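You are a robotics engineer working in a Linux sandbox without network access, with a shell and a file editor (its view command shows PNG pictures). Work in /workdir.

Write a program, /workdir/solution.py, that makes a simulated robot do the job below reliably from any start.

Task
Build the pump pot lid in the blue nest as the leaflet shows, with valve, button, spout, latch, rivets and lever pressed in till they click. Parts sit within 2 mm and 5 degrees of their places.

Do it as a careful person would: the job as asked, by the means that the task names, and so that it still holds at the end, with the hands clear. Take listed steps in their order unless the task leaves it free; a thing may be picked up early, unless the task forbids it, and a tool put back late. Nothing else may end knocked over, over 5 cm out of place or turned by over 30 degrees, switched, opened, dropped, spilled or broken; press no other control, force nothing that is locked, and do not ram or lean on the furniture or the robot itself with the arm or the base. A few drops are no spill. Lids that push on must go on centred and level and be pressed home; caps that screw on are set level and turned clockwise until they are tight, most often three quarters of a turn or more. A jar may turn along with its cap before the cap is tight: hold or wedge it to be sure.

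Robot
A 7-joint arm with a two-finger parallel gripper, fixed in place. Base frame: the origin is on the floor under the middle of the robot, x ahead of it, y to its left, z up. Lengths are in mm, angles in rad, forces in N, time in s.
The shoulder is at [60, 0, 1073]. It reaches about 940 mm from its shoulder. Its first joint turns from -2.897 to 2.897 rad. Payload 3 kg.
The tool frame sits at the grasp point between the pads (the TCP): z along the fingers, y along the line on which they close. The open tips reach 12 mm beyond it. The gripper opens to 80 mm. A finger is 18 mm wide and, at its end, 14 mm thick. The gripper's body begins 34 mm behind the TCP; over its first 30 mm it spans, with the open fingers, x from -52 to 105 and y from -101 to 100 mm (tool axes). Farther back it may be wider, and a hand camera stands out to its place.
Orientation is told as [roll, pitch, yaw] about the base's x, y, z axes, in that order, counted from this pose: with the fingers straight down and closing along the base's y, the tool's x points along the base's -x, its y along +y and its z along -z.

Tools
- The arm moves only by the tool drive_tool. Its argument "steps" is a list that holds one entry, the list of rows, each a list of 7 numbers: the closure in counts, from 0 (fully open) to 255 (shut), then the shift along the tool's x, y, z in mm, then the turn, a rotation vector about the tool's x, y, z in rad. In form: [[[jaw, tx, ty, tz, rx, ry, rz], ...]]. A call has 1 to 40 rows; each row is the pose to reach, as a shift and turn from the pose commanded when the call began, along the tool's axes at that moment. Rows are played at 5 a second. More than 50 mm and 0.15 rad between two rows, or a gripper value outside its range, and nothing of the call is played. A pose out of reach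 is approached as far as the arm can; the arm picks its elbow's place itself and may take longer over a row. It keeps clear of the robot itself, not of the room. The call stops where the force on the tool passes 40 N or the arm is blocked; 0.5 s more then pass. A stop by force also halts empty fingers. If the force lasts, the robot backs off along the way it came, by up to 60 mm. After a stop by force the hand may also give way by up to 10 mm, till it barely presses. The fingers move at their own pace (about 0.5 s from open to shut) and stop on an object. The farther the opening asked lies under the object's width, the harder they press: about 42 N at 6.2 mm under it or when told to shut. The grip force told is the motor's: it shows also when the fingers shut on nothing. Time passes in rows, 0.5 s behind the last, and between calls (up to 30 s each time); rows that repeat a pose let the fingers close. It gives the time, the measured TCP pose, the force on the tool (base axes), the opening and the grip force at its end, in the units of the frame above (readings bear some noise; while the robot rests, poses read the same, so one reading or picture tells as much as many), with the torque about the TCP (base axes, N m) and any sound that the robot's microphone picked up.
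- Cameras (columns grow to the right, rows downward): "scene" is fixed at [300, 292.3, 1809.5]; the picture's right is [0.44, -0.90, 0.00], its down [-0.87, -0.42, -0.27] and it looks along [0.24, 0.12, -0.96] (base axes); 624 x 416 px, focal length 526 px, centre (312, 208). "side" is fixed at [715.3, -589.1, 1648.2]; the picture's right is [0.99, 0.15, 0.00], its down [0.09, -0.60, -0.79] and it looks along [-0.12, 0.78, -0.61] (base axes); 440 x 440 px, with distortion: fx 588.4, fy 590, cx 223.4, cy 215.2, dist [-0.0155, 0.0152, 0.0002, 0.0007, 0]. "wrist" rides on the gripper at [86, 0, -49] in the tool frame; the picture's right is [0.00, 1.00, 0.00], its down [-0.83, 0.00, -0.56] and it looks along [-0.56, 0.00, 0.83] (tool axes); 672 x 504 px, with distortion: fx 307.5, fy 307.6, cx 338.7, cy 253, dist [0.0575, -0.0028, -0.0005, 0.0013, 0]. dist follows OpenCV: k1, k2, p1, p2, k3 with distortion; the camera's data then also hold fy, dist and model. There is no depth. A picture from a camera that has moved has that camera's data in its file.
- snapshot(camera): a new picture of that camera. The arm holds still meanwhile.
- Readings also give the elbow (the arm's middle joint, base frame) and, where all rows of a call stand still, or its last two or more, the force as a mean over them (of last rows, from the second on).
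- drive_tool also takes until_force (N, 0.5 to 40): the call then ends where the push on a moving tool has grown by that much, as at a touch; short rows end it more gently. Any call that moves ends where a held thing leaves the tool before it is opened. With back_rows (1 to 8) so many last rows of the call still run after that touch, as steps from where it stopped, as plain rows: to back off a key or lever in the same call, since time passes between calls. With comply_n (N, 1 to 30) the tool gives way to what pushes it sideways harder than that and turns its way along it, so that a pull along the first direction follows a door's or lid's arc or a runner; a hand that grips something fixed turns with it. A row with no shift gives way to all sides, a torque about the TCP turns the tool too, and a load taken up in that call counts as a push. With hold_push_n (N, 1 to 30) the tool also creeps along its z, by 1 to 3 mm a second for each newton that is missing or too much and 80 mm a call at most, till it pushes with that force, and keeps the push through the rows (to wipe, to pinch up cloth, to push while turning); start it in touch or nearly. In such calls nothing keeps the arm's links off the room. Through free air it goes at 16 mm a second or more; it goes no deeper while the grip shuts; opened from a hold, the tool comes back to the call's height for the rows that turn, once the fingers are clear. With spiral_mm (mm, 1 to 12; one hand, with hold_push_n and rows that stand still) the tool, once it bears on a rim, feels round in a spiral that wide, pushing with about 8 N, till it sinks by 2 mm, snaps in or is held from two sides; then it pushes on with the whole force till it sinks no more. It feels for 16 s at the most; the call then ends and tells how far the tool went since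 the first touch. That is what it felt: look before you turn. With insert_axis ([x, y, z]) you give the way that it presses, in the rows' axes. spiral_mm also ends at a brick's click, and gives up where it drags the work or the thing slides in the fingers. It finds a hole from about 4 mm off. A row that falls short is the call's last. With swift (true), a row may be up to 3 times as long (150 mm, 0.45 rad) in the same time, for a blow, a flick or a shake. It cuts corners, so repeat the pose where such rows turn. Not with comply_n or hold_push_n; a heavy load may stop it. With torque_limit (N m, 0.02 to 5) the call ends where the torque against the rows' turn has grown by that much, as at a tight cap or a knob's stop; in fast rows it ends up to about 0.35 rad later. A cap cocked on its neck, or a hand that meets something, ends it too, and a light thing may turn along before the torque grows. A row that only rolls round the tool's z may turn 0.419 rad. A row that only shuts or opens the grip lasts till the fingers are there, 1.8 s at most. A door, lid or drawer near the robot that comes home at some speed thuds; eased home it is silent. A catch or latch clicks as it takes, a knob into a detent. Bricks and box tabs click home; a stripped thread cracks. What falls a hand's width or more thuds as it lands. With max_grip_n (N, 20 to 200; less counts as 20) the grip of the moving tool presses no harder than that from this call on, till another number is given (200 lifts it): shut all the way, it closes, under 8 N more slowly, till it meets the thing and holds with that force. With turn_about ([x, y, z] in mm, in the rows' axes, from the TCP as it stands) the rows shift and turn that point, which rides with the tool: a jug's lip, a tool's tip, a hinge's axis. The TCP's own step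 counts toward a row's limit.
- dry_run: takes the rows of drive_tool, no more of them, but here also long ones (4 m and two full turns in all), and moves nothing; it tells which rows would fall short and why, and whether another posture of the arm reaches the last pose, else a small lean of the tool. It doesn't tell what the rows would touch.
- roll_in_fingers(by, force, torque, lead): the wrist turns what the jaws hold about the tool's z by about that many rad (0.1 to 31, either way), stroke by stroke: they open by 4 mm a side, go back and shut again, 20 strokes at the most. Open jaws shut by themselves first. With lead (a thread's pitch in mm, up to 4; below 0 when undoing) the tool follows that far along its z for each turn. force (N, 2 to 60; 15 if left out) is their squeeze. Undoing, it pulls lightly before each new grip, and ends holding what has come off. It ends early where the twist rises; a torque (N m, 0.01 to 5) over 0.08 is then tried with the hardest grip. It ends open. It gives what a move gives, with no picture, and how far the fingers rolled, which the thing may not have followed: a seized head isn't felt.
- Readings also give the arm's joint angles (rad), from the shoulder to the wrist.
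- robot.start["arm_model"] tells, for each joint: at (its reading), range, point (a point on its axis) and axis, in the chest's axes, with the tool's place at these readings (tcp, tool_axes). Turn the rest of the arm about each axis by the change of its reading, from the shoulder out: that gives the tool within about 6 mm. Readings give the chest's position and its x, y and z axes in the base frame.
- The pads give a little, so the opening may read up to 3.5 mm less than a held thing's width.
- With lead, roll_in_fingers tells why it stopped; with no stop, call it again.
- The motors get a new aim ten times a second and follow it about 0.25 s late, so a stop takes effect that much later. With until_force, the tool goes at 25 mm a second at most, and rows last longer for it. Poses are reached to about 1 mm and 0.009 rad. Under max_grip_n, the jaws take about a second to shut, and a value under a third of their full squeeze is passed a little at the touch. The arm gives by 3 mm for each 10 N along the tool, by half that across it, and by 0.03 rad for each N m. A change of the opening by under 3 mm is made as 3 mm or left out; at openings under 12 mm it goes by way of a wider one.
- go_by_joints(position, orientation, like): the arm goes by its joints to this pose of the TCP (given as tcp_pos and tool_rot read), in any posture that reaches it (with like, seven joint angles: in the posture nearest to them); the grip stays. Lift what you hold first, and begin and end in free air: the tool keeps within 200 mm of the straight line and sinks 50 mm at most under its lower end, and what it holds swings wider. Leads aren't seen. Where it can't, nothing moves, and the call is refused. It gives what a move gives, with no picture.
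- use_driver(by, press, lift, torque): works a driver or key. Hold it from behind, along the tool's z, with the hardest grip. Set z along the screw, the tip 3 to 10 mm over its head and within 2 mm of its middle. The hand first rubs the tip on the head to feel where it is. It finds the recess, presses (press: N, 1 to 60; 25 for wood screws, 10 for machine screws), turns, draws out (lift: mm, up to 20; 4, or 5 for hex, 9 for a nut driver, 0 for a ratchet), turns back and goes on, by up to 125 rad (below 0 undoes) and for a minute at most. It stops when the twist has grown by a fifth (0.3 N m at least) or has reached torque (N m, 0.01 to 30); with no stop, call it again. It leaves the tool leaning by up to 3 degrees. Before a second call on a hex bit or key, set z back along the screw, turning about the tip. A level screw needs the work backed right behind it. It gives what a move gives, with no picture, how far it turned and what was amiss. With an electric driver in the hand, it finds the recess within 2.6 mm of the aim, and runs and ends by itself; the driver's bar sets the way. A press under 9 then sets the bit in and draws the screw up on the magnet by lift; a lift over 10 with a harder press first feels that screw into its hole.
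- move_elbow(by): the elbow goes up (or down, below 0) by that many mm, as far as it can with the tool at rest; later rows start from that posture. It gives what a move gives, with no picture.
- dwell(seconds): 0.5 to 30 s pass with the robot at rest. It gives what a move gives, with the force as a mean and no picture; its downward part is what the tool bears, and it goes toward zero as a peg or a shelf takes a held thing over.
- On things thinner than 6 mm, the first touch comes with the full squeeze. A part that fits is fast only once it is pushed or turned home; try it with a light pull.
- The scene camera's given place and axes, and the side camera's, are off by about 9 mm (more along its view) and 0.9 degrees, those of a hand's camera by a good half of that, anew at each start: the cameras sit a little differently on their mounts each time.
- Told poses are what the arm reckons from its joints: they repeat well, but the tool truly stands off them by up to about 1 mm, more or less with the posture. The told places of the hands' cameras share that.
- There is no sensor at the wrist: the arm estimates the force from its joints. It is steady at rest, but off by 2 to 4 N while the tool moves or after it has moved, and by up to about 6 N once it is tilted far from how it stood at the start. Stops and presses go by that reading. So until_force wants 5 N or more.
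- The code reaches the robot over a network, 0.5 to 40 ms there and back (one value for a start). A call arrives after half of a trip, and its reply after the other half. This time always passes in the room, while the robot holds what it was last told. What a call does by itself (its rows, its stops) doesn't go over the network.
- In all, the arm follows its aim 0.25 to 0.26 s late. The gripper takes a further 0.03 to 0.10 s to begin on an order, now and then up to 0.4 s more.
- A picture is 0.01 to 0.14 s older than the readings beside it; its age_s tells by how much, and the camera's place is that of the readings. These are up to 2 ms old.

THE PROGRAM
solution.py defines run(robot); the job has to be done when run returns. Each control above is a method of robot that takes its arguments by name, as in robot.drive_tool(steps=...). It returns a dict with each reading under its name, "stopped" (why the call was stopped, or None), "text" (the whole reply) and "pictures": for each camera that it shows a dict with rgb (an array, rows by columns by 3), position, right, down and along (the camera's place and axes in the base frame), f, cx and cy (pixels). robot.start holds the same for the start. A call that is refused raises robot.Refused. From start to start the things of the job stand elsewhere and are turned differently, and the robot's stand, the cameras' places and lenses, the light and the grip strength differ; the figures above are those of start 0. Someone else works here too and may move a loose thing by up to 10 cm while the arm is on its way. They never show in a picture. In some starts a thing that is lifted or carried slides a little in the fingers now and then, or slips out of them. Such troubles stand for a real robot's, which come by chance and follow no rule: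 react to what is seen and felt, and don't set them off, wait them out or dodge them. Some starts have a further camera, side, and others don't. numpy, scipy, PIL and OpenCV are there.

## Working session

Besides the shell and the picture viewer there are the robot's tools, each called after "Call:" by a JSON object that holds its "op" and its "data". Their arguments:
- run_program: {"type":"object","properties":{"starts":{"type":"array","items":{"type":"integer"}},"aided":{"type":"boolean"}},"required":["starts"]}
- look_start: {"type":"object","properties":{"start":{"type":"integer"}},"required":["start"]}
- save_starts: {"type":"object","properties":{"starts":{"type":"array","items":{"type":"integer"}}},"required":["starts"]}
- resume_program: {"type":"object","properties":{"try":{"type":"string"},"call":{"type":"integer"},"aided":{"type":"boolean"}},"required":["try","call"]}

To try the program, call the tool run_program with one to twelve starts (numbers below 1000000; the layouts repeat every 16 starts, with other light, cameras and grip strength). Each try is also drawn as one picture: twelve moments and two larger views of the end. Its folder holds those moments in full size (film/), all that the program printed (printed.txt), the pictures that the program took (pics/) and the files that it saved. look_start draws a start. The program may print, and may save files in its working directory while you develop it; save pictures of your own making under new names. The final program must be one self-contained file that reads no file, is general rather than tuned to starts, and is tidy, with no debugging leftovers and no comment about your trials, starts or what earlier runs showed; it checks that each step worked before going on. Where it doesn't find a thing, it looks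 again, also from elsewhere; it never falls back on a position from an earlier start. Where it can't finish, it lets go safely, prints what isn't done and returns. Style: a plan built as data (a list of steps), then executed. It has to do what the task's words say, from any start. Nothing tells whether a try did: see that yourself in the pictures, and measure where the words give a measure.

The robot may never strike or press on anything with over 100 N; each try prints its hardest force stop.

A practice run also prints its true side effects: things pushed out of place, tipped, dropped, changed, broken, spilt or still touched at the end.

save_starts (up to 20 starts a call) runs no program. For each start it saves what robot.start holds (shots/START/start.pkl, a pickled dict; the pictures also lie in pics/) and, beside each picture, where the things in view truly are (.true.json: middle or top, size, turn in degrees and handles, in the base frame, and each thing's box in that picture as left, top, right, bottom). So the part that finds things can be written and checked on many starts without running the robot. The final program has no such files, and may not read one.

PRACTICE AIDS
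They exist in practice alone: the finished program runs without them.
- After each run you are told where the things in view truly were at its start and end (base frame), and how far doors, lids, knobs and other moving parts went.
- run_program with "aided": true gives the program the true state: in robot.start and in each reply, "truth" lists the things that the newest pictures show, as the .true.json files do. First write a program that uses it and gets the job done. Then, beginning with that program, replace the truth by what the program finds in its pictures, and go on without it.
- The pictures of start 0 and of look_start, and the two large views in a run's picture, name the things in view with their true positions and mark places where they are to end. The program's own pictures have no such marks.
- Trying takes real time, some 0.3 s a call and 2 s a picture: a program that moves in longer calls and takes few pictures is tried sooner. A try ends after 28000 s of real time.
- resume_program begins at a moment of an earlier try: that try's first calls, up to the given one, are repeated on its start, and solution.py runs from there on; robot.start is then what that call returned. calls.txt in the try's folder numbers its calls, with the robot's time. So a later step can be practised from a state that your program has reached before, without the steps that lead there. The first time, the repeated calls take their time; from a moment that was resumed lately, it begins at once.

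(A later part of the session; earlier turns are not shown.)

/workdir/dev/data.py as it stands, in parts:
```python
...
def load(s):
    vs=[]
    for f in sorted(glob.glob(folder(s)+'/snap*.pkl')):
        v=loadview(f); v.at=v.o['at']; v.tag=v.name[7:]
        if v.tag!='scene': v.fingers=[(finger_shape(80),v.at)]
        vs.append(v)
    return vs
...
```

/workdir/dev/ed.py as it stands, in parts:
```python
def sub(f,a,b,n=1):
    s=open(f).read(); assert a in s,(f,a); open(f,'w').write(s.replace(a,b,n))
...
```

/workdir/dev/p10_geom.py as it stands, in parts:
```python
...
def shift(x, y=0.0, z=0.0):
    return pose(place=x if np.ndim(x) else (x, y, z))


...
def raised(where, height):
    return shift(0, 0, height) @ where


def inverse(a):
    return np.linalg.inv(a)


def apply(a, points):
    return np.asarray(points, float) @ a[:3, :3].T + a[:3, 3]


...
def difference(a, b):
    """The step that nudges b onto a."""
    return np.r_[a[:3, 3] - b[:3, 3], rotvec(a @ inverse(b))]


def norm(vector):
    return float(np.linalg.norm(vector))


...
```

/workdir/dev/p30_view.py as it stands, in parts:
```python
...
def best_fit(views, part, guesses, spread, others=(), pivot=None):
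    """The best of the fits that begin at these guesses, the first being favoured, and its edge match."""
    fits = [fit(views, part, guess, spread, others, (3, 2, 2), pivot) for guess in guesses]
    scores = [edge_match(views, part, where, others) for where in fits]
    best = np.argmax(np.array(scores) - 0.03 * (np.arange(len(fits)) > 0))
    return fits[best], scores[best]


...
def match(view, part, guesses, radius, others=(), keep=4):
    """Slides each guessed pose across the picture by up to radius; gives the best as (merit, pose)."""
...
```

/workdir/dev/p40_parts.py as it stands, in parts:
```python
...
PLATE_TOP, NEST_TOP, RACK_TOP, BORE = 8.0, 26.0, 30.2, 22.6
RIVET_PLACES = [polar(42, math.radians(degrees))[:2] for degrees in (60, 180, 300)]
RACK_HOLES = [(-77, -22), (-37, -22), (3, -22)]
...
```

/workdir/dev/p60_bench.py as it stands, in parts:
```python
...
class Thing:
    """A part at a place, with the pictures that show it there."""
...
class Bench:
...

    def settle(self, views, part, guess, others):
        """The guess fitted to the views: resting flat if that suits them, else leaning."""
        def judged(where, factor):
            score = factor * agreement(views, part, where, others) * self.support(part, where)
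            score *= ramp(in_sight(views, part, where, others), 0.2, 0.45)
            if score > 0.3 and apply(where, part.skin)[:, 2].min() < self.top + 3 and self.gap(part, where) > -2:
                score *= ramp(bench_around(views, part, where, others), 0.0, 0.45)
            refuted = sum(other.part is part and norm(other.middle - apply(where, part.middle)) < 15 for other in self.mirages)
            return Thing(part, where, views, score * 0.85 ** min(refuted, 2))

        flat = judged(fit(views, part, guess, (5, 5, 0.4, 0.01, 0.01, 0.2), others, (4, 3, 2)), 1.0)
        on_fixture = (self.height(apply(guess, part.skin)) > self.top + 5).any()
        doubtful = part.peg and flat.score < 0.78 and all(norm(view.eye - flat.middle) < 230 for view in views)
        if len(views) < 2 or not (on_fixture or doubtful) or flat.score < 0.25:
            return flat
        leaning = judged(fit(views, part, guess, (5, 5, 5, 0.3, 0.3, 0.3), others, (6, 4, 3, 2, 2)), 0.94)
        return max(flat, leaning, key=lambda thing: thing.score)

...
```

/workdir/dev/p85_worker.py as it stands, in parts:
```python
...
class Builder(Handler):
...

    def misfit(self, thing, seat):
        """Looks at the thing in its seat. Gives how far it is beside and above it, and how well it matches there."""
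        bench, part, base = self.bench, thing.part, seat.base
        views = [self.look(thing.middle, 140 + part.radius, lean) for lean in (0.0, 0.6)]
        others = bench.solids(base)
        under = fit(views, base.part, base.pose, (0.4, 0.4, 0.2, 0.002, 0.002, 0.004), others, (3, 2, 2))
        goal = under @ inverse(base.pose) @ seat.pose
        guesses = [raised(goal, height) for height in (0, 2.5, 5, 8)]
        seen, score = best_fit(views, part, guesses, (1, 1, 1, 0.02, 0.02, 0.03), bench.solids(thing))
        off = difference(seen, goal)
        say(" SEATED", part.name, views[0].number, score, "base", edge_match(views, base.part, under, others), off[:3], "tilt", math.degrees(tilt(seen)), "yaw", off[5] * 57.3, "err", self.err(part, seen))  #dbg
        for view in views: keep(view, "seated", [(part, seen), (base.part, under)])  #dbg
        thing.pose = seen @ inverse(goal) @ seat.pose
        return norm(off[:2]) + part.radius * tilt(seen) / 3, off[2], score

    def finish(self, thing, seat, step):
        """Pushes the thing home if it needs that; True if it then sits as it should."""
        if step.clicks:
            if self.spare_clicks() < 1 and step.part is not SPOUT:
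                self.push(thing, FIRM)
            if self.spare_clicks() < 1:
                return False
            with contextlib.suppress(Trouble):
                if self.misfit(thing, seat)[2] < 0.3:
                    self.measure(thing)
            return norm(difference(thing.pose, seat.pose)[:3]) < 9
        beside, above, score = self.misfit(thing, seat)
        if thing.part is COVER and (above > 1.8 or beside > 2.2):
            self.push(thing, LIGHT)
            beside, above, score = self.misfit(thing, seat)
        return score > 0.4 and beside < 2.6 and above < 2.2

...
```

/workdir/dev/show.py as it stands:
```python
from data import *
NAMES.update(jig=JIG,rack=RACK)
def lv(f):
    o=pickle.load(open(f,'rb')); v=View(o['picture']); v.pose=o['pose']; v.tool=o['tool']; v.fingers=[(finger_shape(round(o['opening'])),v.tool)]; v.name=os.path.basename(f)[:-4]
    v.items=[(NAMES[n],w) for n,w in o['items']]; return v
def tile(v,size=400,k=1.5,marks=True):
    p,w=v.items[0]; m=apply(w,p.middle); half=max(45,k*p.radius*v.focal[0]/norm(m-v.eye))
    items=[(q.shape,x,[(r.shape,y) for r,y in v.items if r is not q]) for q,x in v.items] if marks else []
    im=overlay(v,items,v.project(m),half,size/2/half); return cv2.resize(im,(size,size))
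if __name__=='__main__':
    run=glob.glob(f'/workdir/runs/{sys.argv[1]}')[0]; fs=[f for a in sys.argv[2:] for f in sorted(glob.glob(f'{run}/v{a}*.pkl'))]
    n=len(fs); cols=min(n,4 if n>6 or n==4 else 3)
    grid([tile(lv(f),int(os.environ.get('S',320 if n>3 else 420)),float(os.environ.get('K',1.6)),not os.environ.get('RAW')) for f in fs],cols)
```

View /tmp/a.png

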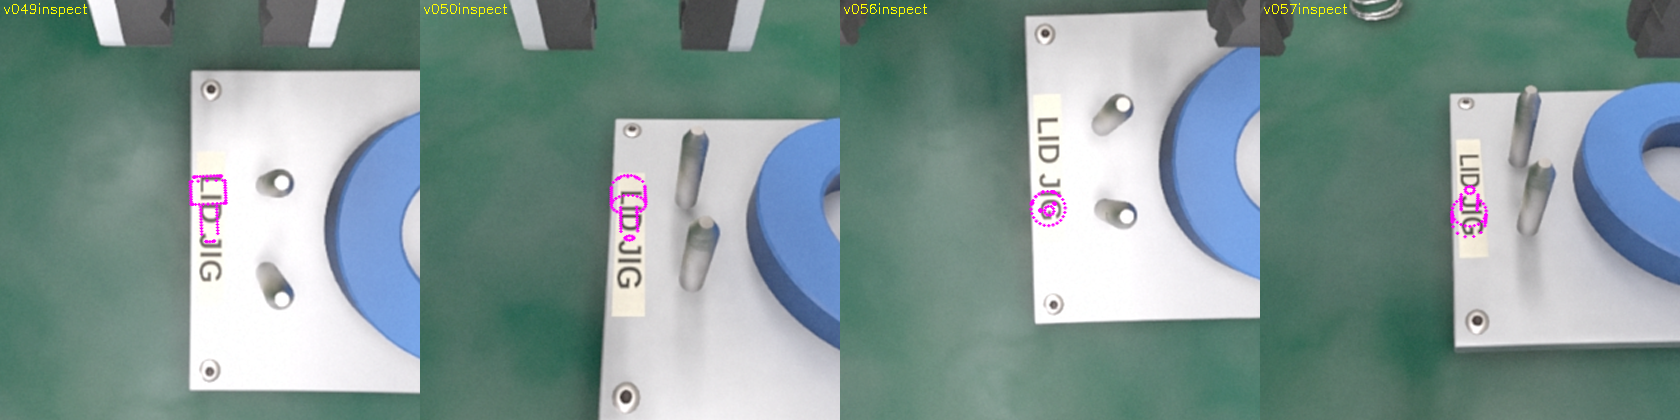

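```bash
cd /workdir/dev; export OMP_NUM_THREADS=1; cat st.py; cat > /tmp/q.py <<'E'
import sys; sys.path.insert(0,'/workdir/dev')
from show import *
s=pickle.load(open('/workdir/runs/025_start50/state_end.pkl','rb'))
for n in ('049','056','052','059'):
    v=lv(glob.glob(f'/workdir/runs/025_start50/v{n}*')[0]); p,w=v.items[0]
    print(n, apply(inverse(s['jig']),apply(w,p.middle)).round(1))
for n in (('105','106'),('130','131')):
    vs=[lv(glob.glob(f'/workdir/runs/025_start32/v{k}*')[0]) for k in n]
    (p,w),(b,u)=vs[0].items; goal=u@shift(0,-81,38)
    for h in (0,2.5,5,8):
        seen,sc=best_fit(vs,p,[raised(goal,h)],(1,1,1,.02,.02,.03),[(b.shape,u)]); print(n,h,round(sc,2),difference(seen,goal)[:3].round(1))
E
python /tmp/q.py
```

```text
from show import *
class R:
    def __init__(s,start): s.start=start
def scene(s): return next(v for v in load(s) if v.tag=='scene')
def restore(run,tag="end"):
    run=glob.glob(f'/workdir/runs/{run}')[0]; d=pickle.load(open(f'{run}/state_{tag}.pkl','rb'))
    w=Builder(R(d['start'])); b=w.bench=Bench(d['jig'],w.arm.model.shoulder); pad=lambda a: np.pad(a,((0,0),((b.area.shape[1]-a.shape[1])//2,)*2)); b.room,b.foreign,b.area,b.inland=[pad(a) for a in (d['room'],d['foreign'],d['area'],d.get('inland',d['room']))]; w.mount=d['mount']; w.arm.told=w.arm.aim=d['at']
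    b.fixtures+=[Thing(NAMES[n],p) for n,p in d['fixtures'][1:]]; b.rack=next((t for t in b.fixtures if t.part is RACK),None); b.parts=[Thing(NAMES[n],p) for n,p in d['parts']]
    w.views=[lv(f) for f in sorted(glob.glob(run+'/v*survey.pkl'))]
    return w,b
def chart(b):
    im=np.dstack([b.area*80,np.minimum(b.room*3,255),np.minimum(b.foreign*2,255)]).astype(np.uint8)
    for th in b.things: im[b.cells(th.skin)]=255
    return np.ascontiguousarray(im[::-1])
if __name__=='__main__':
    grid([chart(restore(r,'survey')[1]) for r in sys.argv[1:]],2)
049 [ -8.  -90.4  14.8]
056 [ 15.2 -91.3  19.9]
052 [ 13.1 -92.7  20.2]
059 [  8.3 -95.8  20.1]
('105', '106') 0 0.6 [-0.4  0.1  0.3]
('105', '106') 2.5 0.61 [-0.7 -0.1  1.2]
('105', '106') 5 0.63 [-0.4 -0.   4.4]
('105', '106') 8 0.64 [-0.4  0.2  9.5]
('130', '131') 0 0.66 [-0.4 -0.2  0.7]
('130', '131') 2.5 0.68 [-0.5 -0.3  1.5]
('130', '131') 5 0.68 [-0.4 -0.1  4.5]
('130', '131') 8 0.65 [-0.4  0.1  9.5]
```

```bash
cd /workdir/dev; cat p70_plan.py; cat p10_geom.py | head -40; cat build.sh
```

```text
# ---------------------------------------------------------------------------
# Choosing how to hold a part and where to set it down
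# ---------------------------------------------------------------------------

JAW_GAP = 3.2
HAND_ROOM = 125
TOPPLE = 0.364
EASY, HARD = 2.0, 5.0
PAD_SPOTS = np.array([(x, 0.0, z) for x in np.arange(-9, 9.1, 1.5) for z in np.arange(-4, 17.1, 1.0)])


def patch(a, b, c=None):
    """Points on the line from a to b, or on the rectangle that c adds to it."""
    points = line_points(a, b, 6 if c is not None else 12)
    return points if c is None else np.vstack([points + step for step in line_points(a, c, 5) - a])


def across(diameter, z0, z1, surcharge=0.0, gap=JAW_GAP):
    return Y, diameter, patch((0, 0, z0), (0, 0, z1)), surcharge, gap


def end_to_end(z0, z1, half):
    z = (z0 + z1) / 2
    return Z, z1 - z0, patch((-half, -half, z), (half, -half, z), (-half, half, z)), 0.8


def wall(degrees):
    out = polar(1, math.radians(degrees))
    return out, 3.0, patch(50.3 * out + 44 * Z, 50.3 * out + 57 * Z), 0.0, 5.5


# For each part: the closing direction, the width, where the pads may bear (halfway between them), a surcharge,
# and the gap that the open fingers leave on either side if it isn't the usual one.
GRIPS = {
    HOUSING: [wall(0), wall(120), wall(240)],
    VALVE: [across(18, 1, 11), across(9, -9.5, -4, 1.0), end_to_end(-10, 12.7, 2.5)],
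    SPRING: [across(33, 16, 31)],
    BELLOWS: [across(56, 26, 39)],
    BUTTON: [across(50, 4, 18), end_to_end(-7, 21.7, 6)],
    COVER: [(polar(1, angle), 58.8, patch(14 * Z, 28 * Z), 0.0) for angle in np.arange(8) * math.pi / 8],
    RIVET: [across(13, 0.5, 8.2), across(6, -12.5, -8, 1.2, 2.25), end_to_end(-14.1, 10.1, 1.5),
            *((unit(Y + skew * Z), 15.3, patch((0, 0, 3), (0, 0, 5.5)), HARD) for skew in (-1.2, -0.8, -0.45, 0.45, 0.8, 1.2))],
    LEVER: [(Y, 29.7, patch((0, -7.35, 1.5), (0, -7.35, 10)), 0.0), (X, 15, patch((0, 0, 1), (0, 0, 12)), 0.3),
            (Z, 9.4, patch((-3, -21, 5.5), (3, -21, 5.5), (-3, -12, 5.5)), 0.8), end_to_end(-9, 13.9, 2.5),
            *((way, 30, patch(1.5 * Z - 7.5 * way, 10 * Z - 7.5 * way), 0.4) for way in unit([(0.16, 1, 0), (-0.16, 1, 0)]))],
    LATCH: [(X, 24, patch((0, -0.5, 2.5), (0, 9, 2.5), (0, -0.5, 11)), 0.0),
            (Y, 13.7, patch((-8, 4.4, 2.5), (8, 4.4, 2.5), (-8, 4.4, 10.5)), 0.2),
            (X, 19.8, patch((0, -2, -24), (0, -2, -12), (0, 2, -24)), 0.8),
            (Z, 40, patch((-8, 0, -6.8), (8, 0, -6.8), (-8, 2.5, -6.8)), 0.9)],
    SPOUT: [(X, 22, patch((0, -1, 1), (0, 16, 1), (0, -1, 11)), 0.0),
            (Y, 33, patch((-5, 7.5, 1), (5, 7.5, 1), (-5, 7.5, 11)), 0.1),
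            *((Z, 12, patch((5.5 * side, 1, 6), (5.5 * side, 15, 6), (10.5 * side, 1, 6)), 0.7) for side in (-1, 1)),
            *((Z, 12, patch((5 * side, -4.5, 6), (7.5 * side, -3.5, 6), (4 * side, -7, 6)), 1.0) for side in (-1, 1))],
}


class Hold:
    """One direction of the fingers on a part, with the spots of the pads that may bear on it."""

    def __init__(self, closing, approach, width, bearing_points, surcharge, gap=JAW_GAP):
        centre = bearing_points.mean(0)
        self.tool = pose(np.array([np.cross(closing, approach), closing, approach]).T, centre)
        self.width, self.opening = width, width + 2 * gap
        on_pad = apply(inverse(self.tool), bearing_points)[None] + PAD_SPOTS[:, None]
        cover = (ramp(np.abs(on_pad[..., 0]), 9.0, 6.0) * ramp(np.abs(on_pad[..., 2] - 3.0), 8.8, 6.0)).mean(1)
        enough = cover > 0.003
        self.spots, cover = PAD_SPOTS[enough], cover[enough]
        self.costs = (surcharge + 2.0 * (1 - cover) ** 2 + 0.002 * ((self.spots - 3 * Z) ** 2).sum(1)
                      + (cover < 0.33) * (HARD - 1 + 1.5 * np.log(0.33 / cover)))
        self.least = self.costs.min(initial=np.inf)


@functools.cache
def holds_of(part):
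    holds = []
    for closing, *details in GRIPS[part]:
        first = X if closing[2] else -Z
        for angle in np.radians(np.arange(0, 360, 5)):
            holds += [Hold(side * closing, apply(turn(closing * angle), first), *details) for side in (-1, 1)]
    return holds


def alike(part, where):
    """The poses that look the same as this one; a round part that lies gets its y level."""
    if not part.round:
        return [where]
    if abs(where[2, 2]) > 0.8:
        return [where @ turn(Z * angle) for angle in angles(18)]
    return [where @ turn(Z * bearing(-where[2, :2]))]


class Terrain:
    """Heights of everything on the bench, at 1 mm, widened by margins for the fingers and for the hand."""

    def __init__(self, bench, things):
        self.to_map = shift(-WORK_AREA[0][0], -WORK_AREA[1][0]) @ inverse(bench.jig.pose)
        heights = cv2.resize(bench.foreign, None, fx=CELL, fy=CELL)
        for thing in things:
            x, y, z = apply(self.to_map @ thing.pose, thing.part.crust).T
            cells = tuple(np.clip(np.rint(along), 0, size - 1).astype(int) for along, size in zip((y, x), heights.shape))
            np.maximum.at(heights, cells, z.astype(np.float32))
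        self.tight, self.easy, self.wide = (cv2.dilate(heights, disc(margin * CELL)) for margin in (1, 3, 7))

    def clearance(self, heights, tool, points, spots=np.zeros((1, 3))):
        """How high the tool's points stay over the heights, with the tool set back by each of the spots."""
        frame = self.to_map @ tool
        x, y, z = (np.float32(along)[None] - np.float32(back)[:, None]
                   for along, back in zip(apply(frame, points).T, frame[:3, :3] @ spots.T))
        return (z - cv2.remap(heights, x, y, cv2.INTER_NEAREST, borderMode=cv2.BORDER_REPLICATE)).min(1).astype(float)

    def hand_clearance(self, tool, opening):
        return min(self.clearance(self.wide, tool, points)[0] for points in (HAND_BODY, finger_points(opening)))


@dataclasses.dataclass(eq=False)
class Berth:
    """A place for a part, on a fixture or on the bare bench; entry, slack and tips are as for a step of the plan."""
    pose: np.ndarray
    base: Thing = None
    entry: float = 0.0
    slack: float = 0.0
    tips: bool = False


@dataclasses.dataclass
class Move:
    cost: float
    hold: Hold
    tool: np.ndarray
    source: np.ndarray
    berth: Berth
    target: np.ndarray
    short: float


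class Planner:
    """Plans the next move of one thing."""

    def __init__(self, bench, arm, thing, to_come=(), without=()):
        self.bench, self.arm, self.thing, self.part = bench, arm, thing, thing.part
        self.others = [other for other in (*bench.things, *to_come) if other not in (thing, *without)]
        self.terrain = Terrain(bench, self.others)
        self.memory = {}

    def end_costs(self, hold, where, slack):
        """For each spot of the hold, what it costs to have the part in the fingers there, and how short it stays."""
        key = (hold, where.tobytes(), slack)
        if key not in self.memory:
            self.memory[key] = self._end_costs(hold, where @ hold.tool, slack)
        return self.memory[key]

    def _end_costs(self, hold, tool, slack):
        terrain, never = self.terrain, (np.full(len(hold.spots), np.inf), np.zeros(len(hold.spots)))
        fingers = np.vstack([finger_points(hold.opening), finger_points(hold.width)])
        tips = terrain.clearance(terrain.tight, tool, fingers, hold.spots)
        usual = hold.spots[np.argmin(hold.costs + 20 * (tips + slack < 0.0) + (tips + slack < 1.0))]
        hand = (terrain.clearance(terrain.wide, tool, HAND_BODY, usual[None]) - (hold.spots - usual) @ tool[2, :3])
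        short = np.clip(np.maximum(1.8 - tips, 8.0 - hand), 0.0, slack)
        tips, hand = tips + short, hand + short
        free = (tips >= 0.0) & (hand >= 4.0)
        if not free.any():
            return never
        tool = tool @ shift(-usual)
        margin, joints, wrist = self.arm.model.posture(tool)
        if margin < 0.1 or terrain.clearance(terrain.wide, np.eye(4), (wrist[:, None] + circle_points(45, -58)).reshape(-1, 3))[0] < 10:
            return never
        margin = min(margin, self.arm.model.solve(raised(tool, 120), joints).margin + 0.05)
        roomy = terrain.clearance(terrain.easy, tool, fingers, hold.spots) + short >= 0.5
        failures = sum(norm(tool[:3, 3] - other[:3, 3]) < 15 and tool[:3, 2] @ other[:3, 2] > 0.97
                       and abs(tool[:3, 1] @ other[:3, 1]) > 0.94 for other in self.bench.mishaps)
        costs = (0.8 * failures + 0.06 * short + 0.5 * ~roomy + 0.4 * ramp(tips, 1.8, 1.0) + 1.0 * (tips < 1.0) + 0.5 * ramp(hand, 12.0, 4.0)
                 + 1.5 * ramp(margin, 0.5, 0.1) ** 2 + 0.03 * abs(self.arm.model.split(tool)[1] - self.arm.yaw))
        return np.where(free & (margin >= 0.1), costs, np.inf), short

    def has_room(self, hold, spot, where):
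        """Whether the open fingers can come down on the part, and shut on it, without meeting it elsewhere."""
        tool = hold.tool @ shift(-hold.spots[spot])
        points = apply(inverse(tool), self.part.skin)
        if points[:, 2].min() < -30 or finger_shape(hold.width).distance(points).min() < -0.8:
            return False
        passing = (points - np.array([0, 5, 10, 16, 24])[:, None, None] * (where @ tool)[2, :3]).reshape(-1, 3)
        passing = passing[np.abs(passing[:, 1]) > hold.opening / 2 - 1.2]
        return (finger_shape(hold.opening).distance(passing) > 1.0).all()

    def move_between(self, source, berths, limit=HARD):
        """The best single move from the source pose to one of the berths that costs less than the limit, or None."""
        sources = [(None, where) for where in alike(self.part, source)]
        targets = [(berth, where) for berth in berths for where in alike(self.part, berth.pose)]
        options = []
        for hold in (hold for hold in holds_of(self.part) if hold.least < limit):
            ends = [[(berth, where) for berth, where in poses
                     if where[2, :3] @ hold.tool[:3, 2] < -0.42 and abs(where[2, :3] @ hold.tool[:3, 1]) < 0.55]
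                    for poses in (sources, targets)]
            if all(ends):
                leans = [min(1 + where[2, :3] @ hold.tool[:3, 2] + 2 * (where[2, :3] @ hold.tool[:3, 1]) ** 2
                             for _, where in end) for end in ends]
                options.append((3.0 * sum(leans), hold, *ends))
        best = None
        for lean_cost, hold, starts, stops in sorted(options, key=lambda option: option[0] + option[1].least):
            if lean_cost + hold.least > limit - 0.1:
                break
            taking = np.array([self.end_costs(hold, where, 0.0)[0] for _, where in starts])
            if (lean_cost + hold.costs + taking).min() >= limit:
                continue
            giving, short = np.array([self.end_costs(hold, where, berth.slack) for berth, where in stops]).swapaxes(0, 1)
            total = lean_cost + hold.costs + taking.min(0) + giving.min(0)
            for spot in np.argsort(total)[:np.count_nonzero(total < limit)]:
                if self.has_room(hold, spot, starts[0][1]):
                    limit, start, stop = total[spot], taking[:, spot].argmin(), giving[:, spot].argmin()
                    best = Move(limit, hold, hold.tool @ shift(-hold.spots[spot]), starts[start][1], *stops[stop],
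                                short[stop, spot])
                    break
        return best

    def free_places(self, shunned):
        """Bare places, away from the bench's edges, the jig and the shunned things; the handiest first."""
        bench = self.bench
        heights = cv2.resize(self.terrain.tight, bench.room.shape[::-1])
        room = np.minimum(bench.room, depth_in(heights < 2))
        from_nest = np.linalg.norm(bench.grid - bench.jig.pose[:3, 3], axis=-1)
        merit = (np.minimum(room - self.part.radius, 90) + np.minimum(bench.inland, 140) - 0.25 * np.abs(bench.distance - 560)
                 - 0.03 * np.linalg.norm(bench.grid - self.thing.middle, axis=-1) + 200)
        merit[(room < self.part.radius + 22) | (from_nest < NEST_ROOM + 10) | (bench.distance > 760)] = 0
        for other in shunned:
            merit[np.linalg.norm(bench.grid - other.middle, axis=-1) < self.part.radius + HAND_ROOM] = 0
        return [bench.grid[cell] for cell in peaks(merit, 70 / CELL, 0, 4)]

    def move_aside(self, goals=(), onward_limit=HARD, limit=HARD, shunned=()):
        """A move to a bare place from which one of the goals, if any are given, can be reached.

        A peg that is to lie on another side is let go a little before it does, as the hand can't lean that far.
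        """
        part, up = self.part, self.thing.pose[2, :3]
        best, least = None, np.inf
        rests = sorted(part.rests, key=lambda rest: -rest[2, :3] @ up)
        for place, rest in itertools.product(self.free_places(shunned), rests):
            laid, slack = rest, 1.5
            if rest is not rests[0] and part.peg:
                laid, slack = part.laid(rest @ align(unit(rest[2, :3] + TOPPLE * up), rest[2, :3])), 8.0
            for yaw in [0.0] if part.round and abs(rest[2, 2]) > 0.9 else angles(12):
                move = self.move_between(self.thing.pose, [Berth(level(*place, yaw) @ laid, slack=slack)], min(limit, least))
                onward = move and goals and self.move_between(level(*place, yaw) @ rest, goals,
                                                              min(onward_limit, least - move.cost))
                if onward or move and not goals:
                    best, least = move, move.cost + (onward.cost if onward else 0.0)
            if best is not None:
                break
        return best

    def best_move(self, seats, sockets, limit):
        """Straight to a seat if that is easy; else by way of the rack or of a bare place. None if there is no way."""
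        where, goals = self.thing.pose, seats + sockets
        cramped = min(map(self.thing.gap_to, self.others)) < 40 or norm((where[:3, 3] - self.bench.shoulder)[:2]) > 770
        return (self.move_between(where, seats, EASY) or self.move_between(where, sockets) or self.move_between(where, seats)
                or self.move_aside(goals, HARD - 0.6, limit) or self.move_between(where, goals, HARD + 0.8)
                or self.move_aside(goals, HARD + 0.3, limit) or cramped and self.move_aside(limit=limit)
                or limit > HARD and (self.move_between(where, goals, limit) or self.move_aside(goals, limit - 1, limit)) or None)
import collections
import contextlib
import dataclasses
import functools
import itertools
import math

import cv2
import numpy as np
from scipy.spatial.transform import Rotation

# ---------------------------------------------------------------------------
# Poses: 4 x 4 matrices, mm and rad
# ---------------------------------------------------------------------------

X, Y, Z = np.eye(3)


def pose(rotation=None, place=(0.0, 0.0, 0.0)):
    out = np.eye(4)
    if rotation is not None:
        out[:3, :3] = rotation
    out[:3, 3] = place
    return out


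def shift(x, y=0.0, z=0.0):
    return pose(place=x if np.ndim(x) else (x, y, z))


def turn(vector):
    return pose(cv2.Rodrigues(np.asarray(vector, float))[0])


def level(x, y, z, yaw=0.0):
    return shift(x, y, z) @ turn(Z * yaw)


def raised(where, height):
    return shift(0, 0, height) @ where
#!/bin/bash
# usage: build.sh tail.py
cd /workdir/dev
cat p[0-9][0-9]_*.py "$@" > ../solution.py
python -c "compile(open('/workdir/solution.py').read(),'s','exec')" && wc -l ../solution.py
```

```bash
cd /workdir/dev; sed -n 40,200p p10_geom.py; cat p20_shape.py; cat ed.py; python -c "import pyflakes" ; python -c "import pycodestyle"; python --version
```

```text
    return shift(0, 0, height) @ where


def inverse(a):
    return np.linalg.inv(a)


def apply(a, points):
    return np.asarray(points, float) @ a[:3, :3].T + a[:3, 3]


def rotvec(a):
    return Rotation.from_matrix(a[:3, :3]).as_rotvec()


def nudge(a, step):
    """The pose shifted by step[:3] and turned by step[3:] about its own origin, in the outer axes."""
    return pose(turn(step[3:])[:3, :3] @ a[:3, :3], a[:3, 3] + step[:3])


def difference(a, b):
    """The step that nudges b onto a."""
    return np.r_[a[:3, 3] - b[:3, 3], rotvec(a @ inverse(b))]


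def norm(vector):
    return float(np.linalg.norm(vector))


def unit(vector):
    vector = np.asarray(vector, float)
    return vector / (np.sqrt(np.einsum("...i,...i", vector, vector))[..., None] + 1e-12)


def wrap(angle):
    return (angle + math.pi) % math.tau - math.pi


def tilt(a):
    """The angle between the pose's z and straight up."""
    return math.acos(np.clip(a[2, 2], -1, 1))


def bearing(vector):
    return math.atan2(vector[1], vector[0])


def angles(count):
    return np.arange(count) * math.tau / count


def polar(radius, angle):
    return np.array([radius * math.cos(angle), radius * math.sin(angle), 0.0])


def circle_points(radius, z, count=12):
    return np.c_[radius * np.cos(angles(count)), radius * np.sin(angles(count)), np.full(count, z)]


def line_points(a, b, count=6):
    return np.linspace(np.array(a, float), np.array(b, float), count)


def align(a, b):
    """The shortest turn that brings direction a onto direction b."""
    axis = np.cross(a, b)
    if norm(axis) < 1e-9 and np.dot(a, b) < 0:
        return turn(unit(np.cross(a, X if abs(a[0]) < 0.9 else Y)) * math.pi)
    return turn(unit(axis) * math.atan2(norm(axis), np.dot(a, b)))


# ---------------------------------------------------------------------------
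# Shapes: solids, and the edges that a camera sees of them
# ---------------------------------------------------------------------------

def slab_span(start, way, low, high):
    a, b = (low - start) / way, (high - start) / way
    return np.minimum(a, b), np.maximum(a, b)


def disc_span(x, y, way_x, way_y, radius):
    a = way_x * way_x + way_y * way_y
    b = x * way_x + y * way_y
    root = np.sqrt(np.maximum(b * b - a * (x * x + y * y - radius * radius), 0.0))
    return (-b - root) / a, (-b + root) / a


class Shape:
    """Upright tubes and boxes. Edges carry a sign: +1 where their inner side is the darker one.

    blur is the margin by which the solids are grown where they hide another thing.
    """

    def __init__(self, blur=-0.4, see_through=False):
        self.blur, self.see_through = blur, see_through
        self.tubes, self.boxes = np.zeros((0, 6)), np.zeros((0, 6))
        self.rods, self.edges = np.zeros((0, 7)), np.zeros((0, 7))

    def _add(self, points, tangents, sign):
        self.edges = np.vstack([self.edges, np.c_[points, tangents, np.full(len(points), sign)]])
        return self

    def ring(self, radius, z, at=(0, 0), sign=0, count=None):
        around = angles(count or int(np.clip(radius * 3, 16, 96)))
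        c, s = np.cos(around), np.sin(around)
        return self._add(np.c_[at[0] + radius * c, at[1] + radius * s, z + 0 * c], np.c_[-s, c, 0 * c], sign)

    def line(self, a, b, sign=0, count=None):
        a, b = np.array(a, float), np.array(b, float)
        count = count or int(np.clip(norm(b - a) / 1.5, 4, 30))
        share = (np.arange(count) + 1.0)[:, None] / (count + 1)
        return self._add(a + share * (b - a), np.tile(unit(b - a), (count, 1)), sign)

    def outline(self, corners, z, sign=0, count=None):
        for a, b in zip(corners, corners[1:]):
            self.line((*a, z), (*b, z), sign, count)
        return self

    def frame(self, x0, x1, y0, y1, z, sign=0, count=None):
        return self.outline([(x0, y0), (x1, y0), (x1, y1), (x0, y1), (x0, y0)], z, sign, count)

    def rod(self, radius, a, b, count=None):
        """A rounded surface about the line from a to b, whose outline depends on where it is seen from."""
        a, b = np.array(a, float), np.array(b, float)
        points = np.linspace(a, b, (count or int(np.clip(norm(b - a) / 1.2, 3, 16))) + 2)[1:-1]
        self.rods = np.vstack([self.rods, [(*point, *unit(b - a), radius) for point in points]])
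        return self

    def flank(self, radius, z0, z1, at=(0, 0), count=None):
        return self.rod(radius, (*at, z0), (*at, z1), count)

    def tube(self, radius, z0, z1, at=(0, 0), bore=0.0):
        self.tubes = np.vstack([self.tubes, (at[0], at[1], radius, bore, z0, z1)])
        return self

    def box(self, x0, x1, y0, y1, z0, z1):
        self.boxes = np.vstack([self.boxes, (x0, x1, y0, y1, z0, z1)])
        return self

    def block(self, x0, x1, y0, y1, z0, z1, count=None):
        """A box with all of its edges."""
        self.frame(x0, x1, y0, y1, z0, count=count).frame(x0, x1, y0, y1, z1, count=count)
        for x, y in ((x0, y0), (x1, y0), (x1, y1), (x0, y1)):
            self.line((x, y, z0), (x, y, z1), count=count)
        return self.box(x0, x1, y0, y1, z0, z1)

    def pillow(self, radius, x0, x1, y0, y1, z0, z1, count=None):
        """A box with rounded edges."""
        outer = np.array([(x0, x1), (y0, y1), (z0, z1)], float)
        inner = outer + (radius, -radius)
        for a, b in itertools.combinations(itertools.product(*inner), 2):
            if np.count_nonzero(np.subtract(a, b)) == 1:
                self.rod(radius, a, b, count)
        for axis in range(3):
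            self.box(*np.where(np.arange(3)[:, None] == axis, outer, inner).ravel())
        return self

    def hulls(self):
        return list(self.skins(25.0))

    def bounds(self):
        points = np.vstack(self.hulls)
        return points.min(0), points.max(0)

    def contour(self, eye):
        """Rows of point, tangent and sign for all edges and for the rods' outlines as seen from the eye."""
        points, axes, radius = self.rods[:, :3], self.rods[:, 3:6], self.rods[:, 6:]
        toward = eye - points - axes * ((eye - points) * axes).sum(1)[:, None]
        cosine = np.minimum(radius / (np.linalg.norm(toward, axis=1)[:, None] + 1e-9), 1)
        forward, aside = unit(toward) * cosine, np.cross(axes, unit(toward)) * np.sqrt(1 - cosine ** 2)
        return np.concatenate([self.edges, *(np.c_[points + radius * (forward + side * aside), axes, 0 * radius]
                                             for side in (-1, 1))])

    def may_hide(self, centre, radius, eye):
        """Whether the solids come near the way from the eye to a ball."""
        low, high = self.bounds
        near, far = slab_span(centre, eye - centre + 1e-9, low - radius - 1, high + radius + 1)
        return not self.see_through and max(near.max(), 0) < min(far.min(), 1)

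    def hides(self, points, eye, grow=-0.15):
        """Which points have some of the solids, grown by a margin, between them and the eye."""
        hidden = np.zeros(len(points), bool)
        starts, ways = points.T, unit(eye - points).T + 1e-9
        if len(self.boxes):
            near, far = 0.0, np.inf
            for start, way, (low, high) in zip(starts, ways, self.boxes.T.reshape(3, 2, -1, 1)):
                enter, leave = slab_span(start, way, low - grow, high + grow)
                near, far = np.maximum(near, enter), np.minimum(far, leave)
            hidden |= (far - near > 0.05).any(0)
        if len(self.tubes):
            x, y, radius, bore, z0, z1 = self.tubes.T[..., None]
            near, far = slab_span(starts[2], ways[2], z0 - grow, z1 + grow)
            enter, leave = disc_span(starts[0] - x, starts[1] - y, ways[0], ways[1], radius + grow)
            near, far = np.maximum(np.maximum(near, enter), 0), np.minimum(far, leave)
            enter, leave = disc_span(starts[0] - x, starts[1] - y, ways[0], ways[1], (bore - grow) * (bore > 0))
            hollow = np.maximum(np.minimum(far, leave) - np.maximum(near, enter), 0)
            hidden |= (far - near - hollow > 0.05).any(0)
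        return hidden

    def distance(self, points):
        """How far each point is from the solids; below 0 inside."""
        x0, x1, y0, y1, z0, z1 = self.boxes.T[..., None]
        x, y, radius, bore, bottom, top = self.tubes.T[..., None]
        px, py, pz = points.T
        r = np.hypot(px - x, py - y)
        gaps = np.concatenate([[np.maximum(x0 - px, px - x1), np.maximum(y0 - py, py - y1), np.maximum(z0 - pz, pz - z1)],
                               [r - radius, np.where(bore > 0, bore - r, -np.inf), np.maximum(bottom - pz, pz - top)]], 1)
        return (np.sqrt((np.maximum(gaps, 0) ** 2).sum(0)) + np.minimum(gaps.max(0), 0)).min(0)

    def height(self, points):
        """The top of the solids over each point; 0 beside them."""
        px, py, top = points[..., 0], points[..., 1], np.zeros(points.shape[:-1])
        for x0, x1, y0, y1, _, z1 in self.boxes:
            top = np.maximum(top, z1 * ((px > x0) & (px < x1) & (py > y0) & (py < y1)))
        for x, y, radius, bore, _, z1 in self.tubes:
            r = np.hypot(px - x, py - y)
            top = np.maximum(top, z1 * ((r >= bore) & (r < radius)))
        return top

    def skins(self, pitch):
        """For each solid, points on its surface about pitch apart."""
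        def spaced(low, high):
            return np.linspace(low, high, int(math.ceil((high - low) / pitch)) + 1)

        for low, high in zip(self.boxes[:, ::2], self.boxes[:, 1::2]):
            grid = np.stack(np.meshgrid(*map(spaced, low, high)), -1).reshape(-1, 3)
            yield grid[(np.isclose(grid, low) | np.isclose(grid, high)).any(1)]
        for x, y, radius, _, z0, z1 in self.tubes:
            count = 4 * max(4, int(math.ceil(radius * 1.6 / pitch)))
            yield np.vstack([circle_points(radius, z, count) + (x, y, 0) for z in spaced(z0, z1)])

    def skin(self, pitch):
        return np.vstack(list(self.skins(pitch)))

    def crust(self):
        """Points on all faces of the solids, under a millimetre apart."""
        faces = [Shape().tube(ring, z, z, (x, y)).skin(0.8) for x, y, radius, bore, *ends in self.tubes
                 for ring in np.arange(bore, radius, 0.8) for z in ends]
        return np.vstack([self.skin(0.8), *faces])
def sub(f,a,b,n=1):
    s=open(f).read(); assert a in s,(f,a); open(f,'w').write(s.replace(a,b,n))
def between(f,a,b,new):
    s=open(f).read(); i=s.index(a); j=s.index(b,i) if b else len(s); open(f,'w').write(s[:i]+new+s[j:])
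Python 3.13.15Traceback (most recent call last):
  File "<string>", line 1, in <module>
    import pyflakes
ModuleNotFoundError: No module named 'pyflakes'
Traceback (most recent call last):
  File "<string>", line 1, in <module>
    import pycodestyle
ModuleNotFoundError: No module named 'pycodestyle'
```

```bash
cd /workdir/dev; export OMP_NUM_THREADS=1; cat > /tmp/e.py <<'E'
import sys; sys.path.insert(0,'/workdir/dev')
from ed import *
sub('p85_worker.py','''    def misfit(self, thing, seat):
        """Looks at the thing in its seat. Gives how far it is beside and above it, and how well it matches there."""''','''    def misfit(self, thing, seat, heights=(0, 2.5, 5, 8)):
        """Looks for the thing at these heights over its seat. Gives how far it is beside and above it, and its match."""''')
sub('p85_worker.py','for height in (0, 2.5, 5, 8)]','for height in heights]')
sub('p85_worker.py','if self.misfit(thing, seat)[2] < 0.3:','if self.misfit(thing, seat, heights=[0])[2] < 0.3:')
sub('p85_worker.py','[:3]) < 9\n','[:3]) < 12\n')
sub('p60_bench.py','''            refuted = sum(other.part is part and norm(other.middle - apply(where, part.middle)) < 15 for other in self.mirages)
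            return Thing(part, where, views, score * 0.85 ** min(refuted, 2))''','''            return Thing(part, where, views, score * self.credit(part, apply(where, part.middle)))''')
sub('p60_bench.py','''    def settle(self, views''','''    def credit(self, part, place):
        """1, or less where a sight of the part has proved false before or the letters on the jig could feign one."""
        doubts = sum(other.part is part and norm(other.middle - place) < 15 for other in self.mirages)
        on_label = np.abs(apply(inverse(self.jig.pose), place) - LABEL_MIDDLE)[:2] < LABEL_REACH
        return 0.85 ** min(doubts + 1.5 * on_label.all(), 2)

    def settle(self, views''')
sub('p40_parts.py','RIVET_PLACES =','LABEL_MIDDLE, LABEL_REACH = (0, -91, PLATE_TOP), (28, 8)\nRIVET_PLACES =')
E
python /tmp/e.py; ./build.sh; ls /workdir/pics /workdir/start0/pics; ls /workdir/runs | head -5; ls /workdir/runs/001*/ /workdir/runs/001*/pics | head -40
```

```text
2321 ../solution.py
/workdir/pics:

/workdir/start0/pics:
000_scene.json
000_scene.png
000_side.json
000_side.png
000_wrist.json
000_wrist.png
002_start2
003_start0
004_start7
005_start0
006_start0ls: cannot access '/workdir/runs/001*/': No such file or directory
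ls: cannot access '/workdir/runs/001*/pics': No such file or directory
```

```bash
cd /workdir; ls runs/002_start2 runs/002_start2/pics | head -60; ls /tmp/*.png | head -30
```

```text
runs/002_start2:
pics

runs/002_start2/pics:
000_scene.json
000_scene.png
000_side.json
000_side.png
000_wrist.json
000_wrist.png
/tmp/a.png
/tmp/b.png
/tmp/c.png
/tmp/d.png
/tmp/m0.png
/tmp/m1.png
/tmp/m2.png
/tmp/m3.png
```

```bash
cd /workdir; python - <<'E'
import cv2, numpy as np
a=cv2.imread('runs/002_start2/pics/000_side.png'); b=cv2.imread('runs/002_start2/pics/000_scene.png'); c=cv2.imread('runs/002_start2/pics/000_wrist.png')
h=700
r=lambda i: cv2.resize(i,(int(i.shape[1]*h/i.shape[0]),h),interpolation=cv2.INTER_CUBIC)
cv2.imwrite('/tmp/a.png',np.hstack([r(a),r(c)]))
E
```

```text
(no output)
```

View /tmp/a.png

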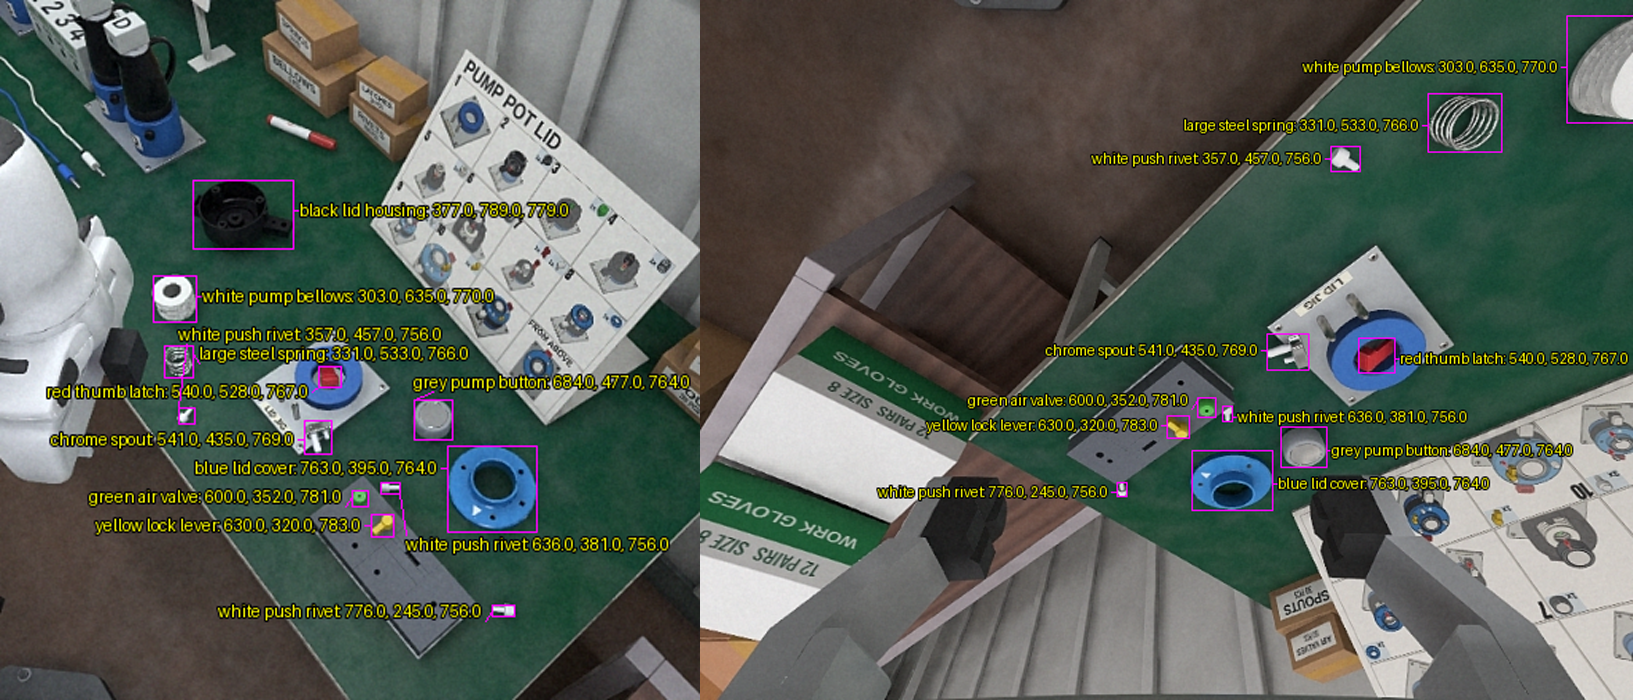

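```bash
cd /workdir/dev; cat > final.sh <<'E'
#!/bin/bash
cd /workdir/dev
cat p[0-9][0-9]_*.py | grep -v '#dbg$' > ${1:-../solution.py}
python lint.py ${1:-../solution.py}
E
chmod +x final.sh; cat > lint.py <<'E'
import ast, sys, re, collections, symtable, builtins
f=sys.argv[1]; s=open(f).read(); t=ast.parse(s); L=s.splitlines()
print(len(L),'lines')
words=collections.Counter()
for n in ast.walk(t):
    if isinstance(n,ast.Name) and isinstance(n.ctx,ast.Load): words[n.id]+=1
    if isinstance(n,ast.Attribute) and isinstance(n.ctx,ast.Load): words[n.attr]+=1
    if isinstance(n,ast.keyword): words['kw:'+str(n.arg)]+=1
for n in ast.walk(t):
    if isinstance(n,(ast.FunctionDef,ast.ClassDef)) and not words[n.name] and n.name not in('run','__init__'): print('unused def',n.name)
    if isinstance(n,ast.Attribute) and isinstance(n.ctx,ast.Store) and not words[n.attr]: print('unused attr',n.attr,n.lineno)
    if isinstance(n,ast.Expr) and isinstance(n.value,(ast.IfExp,ast.BoolOp)): print('expr stmt',n.lineno)
    if isinstance(n,ast.FunctionDef):
        loads={m.id for m in ast.walk(n) if isinstance(m,ast.Name) and isinstance(m.ctx,ast.Load)}
        for m in ast.walk(n):
            if isinstance(m,ast.Name) and isinstance(m.ctx,ast.Store) and m.id not in loads and m.id!='_': print('unused local',n.name,m.id,m.lineno)
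        for a in n.args.args:
            if a.arg not in loads and a.arg not in('self','_'): print('unused arg',n.name,a.arg)
top=symtable.symtable(s,f,'exec'); names={x.get_name() for x in top.get_symbols() if x.is_assigned() or x.is_imported()}
for x in names:
    if not words[x] and x!='run': print('unused global',x)
def walk(tb):
    for x in tb.get_symbols():
        if x.is_global() and x.is_referenced() and x.get_name() not in names and not hasattr(builtins,x.get_name()): print('UNDEFINED',x.get_name(),tb.get_name())
    for c in tb.get_children(): walk(c)
walk(top)
for k,l in enumerate(L):
    if len(l)>120: print(k+1,len(l),l.strip()[:60])
    if l.startswith(('class ','def ')) and not L[k-1].startswith('@') and (L[k-1] or L[k-2]) and not L[k-2].startswith('#'): print('spacing',k+1)
    if not l and k>1 and not L[k-1] and not L[k-2]: print('3 blanks',k+1)
E
./final.sh /tmp/final.py
```

```text
2268 lines
expr stmt 1716
247 122 gaps = np.concatenate([[np.maximum(x0 - px, px - x1), np.max
248 122 [r - radius, np.where(bore > 0, bore - r, -np.inf), np.maxim
350 126 if shape.may_hide((centre - where[:3, 3]) @ where[:3, :3], r
416 122 return ramp((high - low) / scale, 0.3, 0.2) * ramp((g - np.m
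527 122 return max((view.open_to(points, view.in_the_way(others, mid
679 121 shape.ring(51.4, 58).ring(49.3, 58, sign=1).flank(51.8, 22, 
685 125 shape.box(-12.8, 12.8, 51, 63.5, 22, 48).outline([(12.8, 53)
693 124 shape.ring(55, 9.5).ring(55, 0.7).ring(29.4, 28.3).ring(26.2
704 121 shape.ring(9, 0.05).ring(9, 11.2).ring(7.5, 12.7).ring(2.1, 
742 122 shape.flank(radius, 1.5 - length, -1, at).ring(radius - 1.3,
750 122 body = np.vstack([line_points((x, 0, -24), (x, 0, -3), 4) fo
864 121 error = np.r_[(tool[:3, 3] - reached[:3, 3]) / 300, cv2.Rodr
1000 125 """Pushes straight down, holding its line, with each of the 
1126 122 return np.max([np.where(top > 0, top + thing.pose[2, 3], sel
1149 125 """Notes where the bench is bare, where its edges are, and h
1166 121 upright = np.maximum(depth - 15, 0) * (self.flat[..., 1] < L
1179 146 merits = [view.open_to(ring, view.in_the_way(others, place, 
1232 129 thing.pose = max(thing.pose, *(fit(views, part, guess, ASKEW
1256 123 guesses = [raised(socket, height) for socket in sockets for 
1317 137 return bool(views) and agreement(views, part, fit(views, par
1340 125 return [thing for k, thing in enumerate(found) if all(norm(t
1384 128 *((unit(Y + skew * Z), 15.3, patch((0, 0, 3), (0, 0, 5.5)), 
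1387 126 *((way, 30, patch(1.5 * Z - 7.5 * way, 10 * Z - 7.5 * way), 
1442 121 cells = tuple(np.clip(np.rint(along), 0, size - 1).astype(in
1507 136 if margin < 0.1 or terrain.clearance(terrain.wide, np.eye(4)
1513 141 costs = (0.8 * failures + 0.06 * short + 0.5 * ~roomy + 0.4 
1547 121 giving, short = np.array([self.end_costs(hold, where, berth.
1563 126 merit = (np.minimum(room - self.part.radius, 90) + np.minimu
1583 125 move = self.move_between(self.thing.pose, [Berth(level(*plac
1596 125 return (self.move_between(where, seats, EASY) or self.move_b
1599 129 or limit > HARD and (self.move_between(where, goals, limit) 
1665 132 return [pose((arm.at if s < 0.5 else goal)[:3, :3], (*((1 - 
1690 124 return max((max(low, where[2, 3]) + short for where, short i
1736 125 choices = itertools.product(heading + np.arange(-1.8, 3.4, 0
1740 127 if terrain.hand_clearance(tool, round(self.arm.opening)) > H
1753 124 views.append(self.look(place, distance, lean, bearing(place 
1783 125 self.mount, poses = unpack(adjust(sights, [6, 6, 6, 0.01, 0.
2012 129 self.lower(dataclasses.replace(move, berth=Berth(where, rack
2043 130 + min(terrain.clearance(terrain.wide, tool, HAND_BODY)[0], 1
2077 122 """What to move next, and how: the thing toward a seat or th
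2133 121 """Looks for the thing at these heights over its seat. Gives
2199 122 thing.pose = level(*thing.pose[:2, 3], seat.pose[2, 3], bear
```

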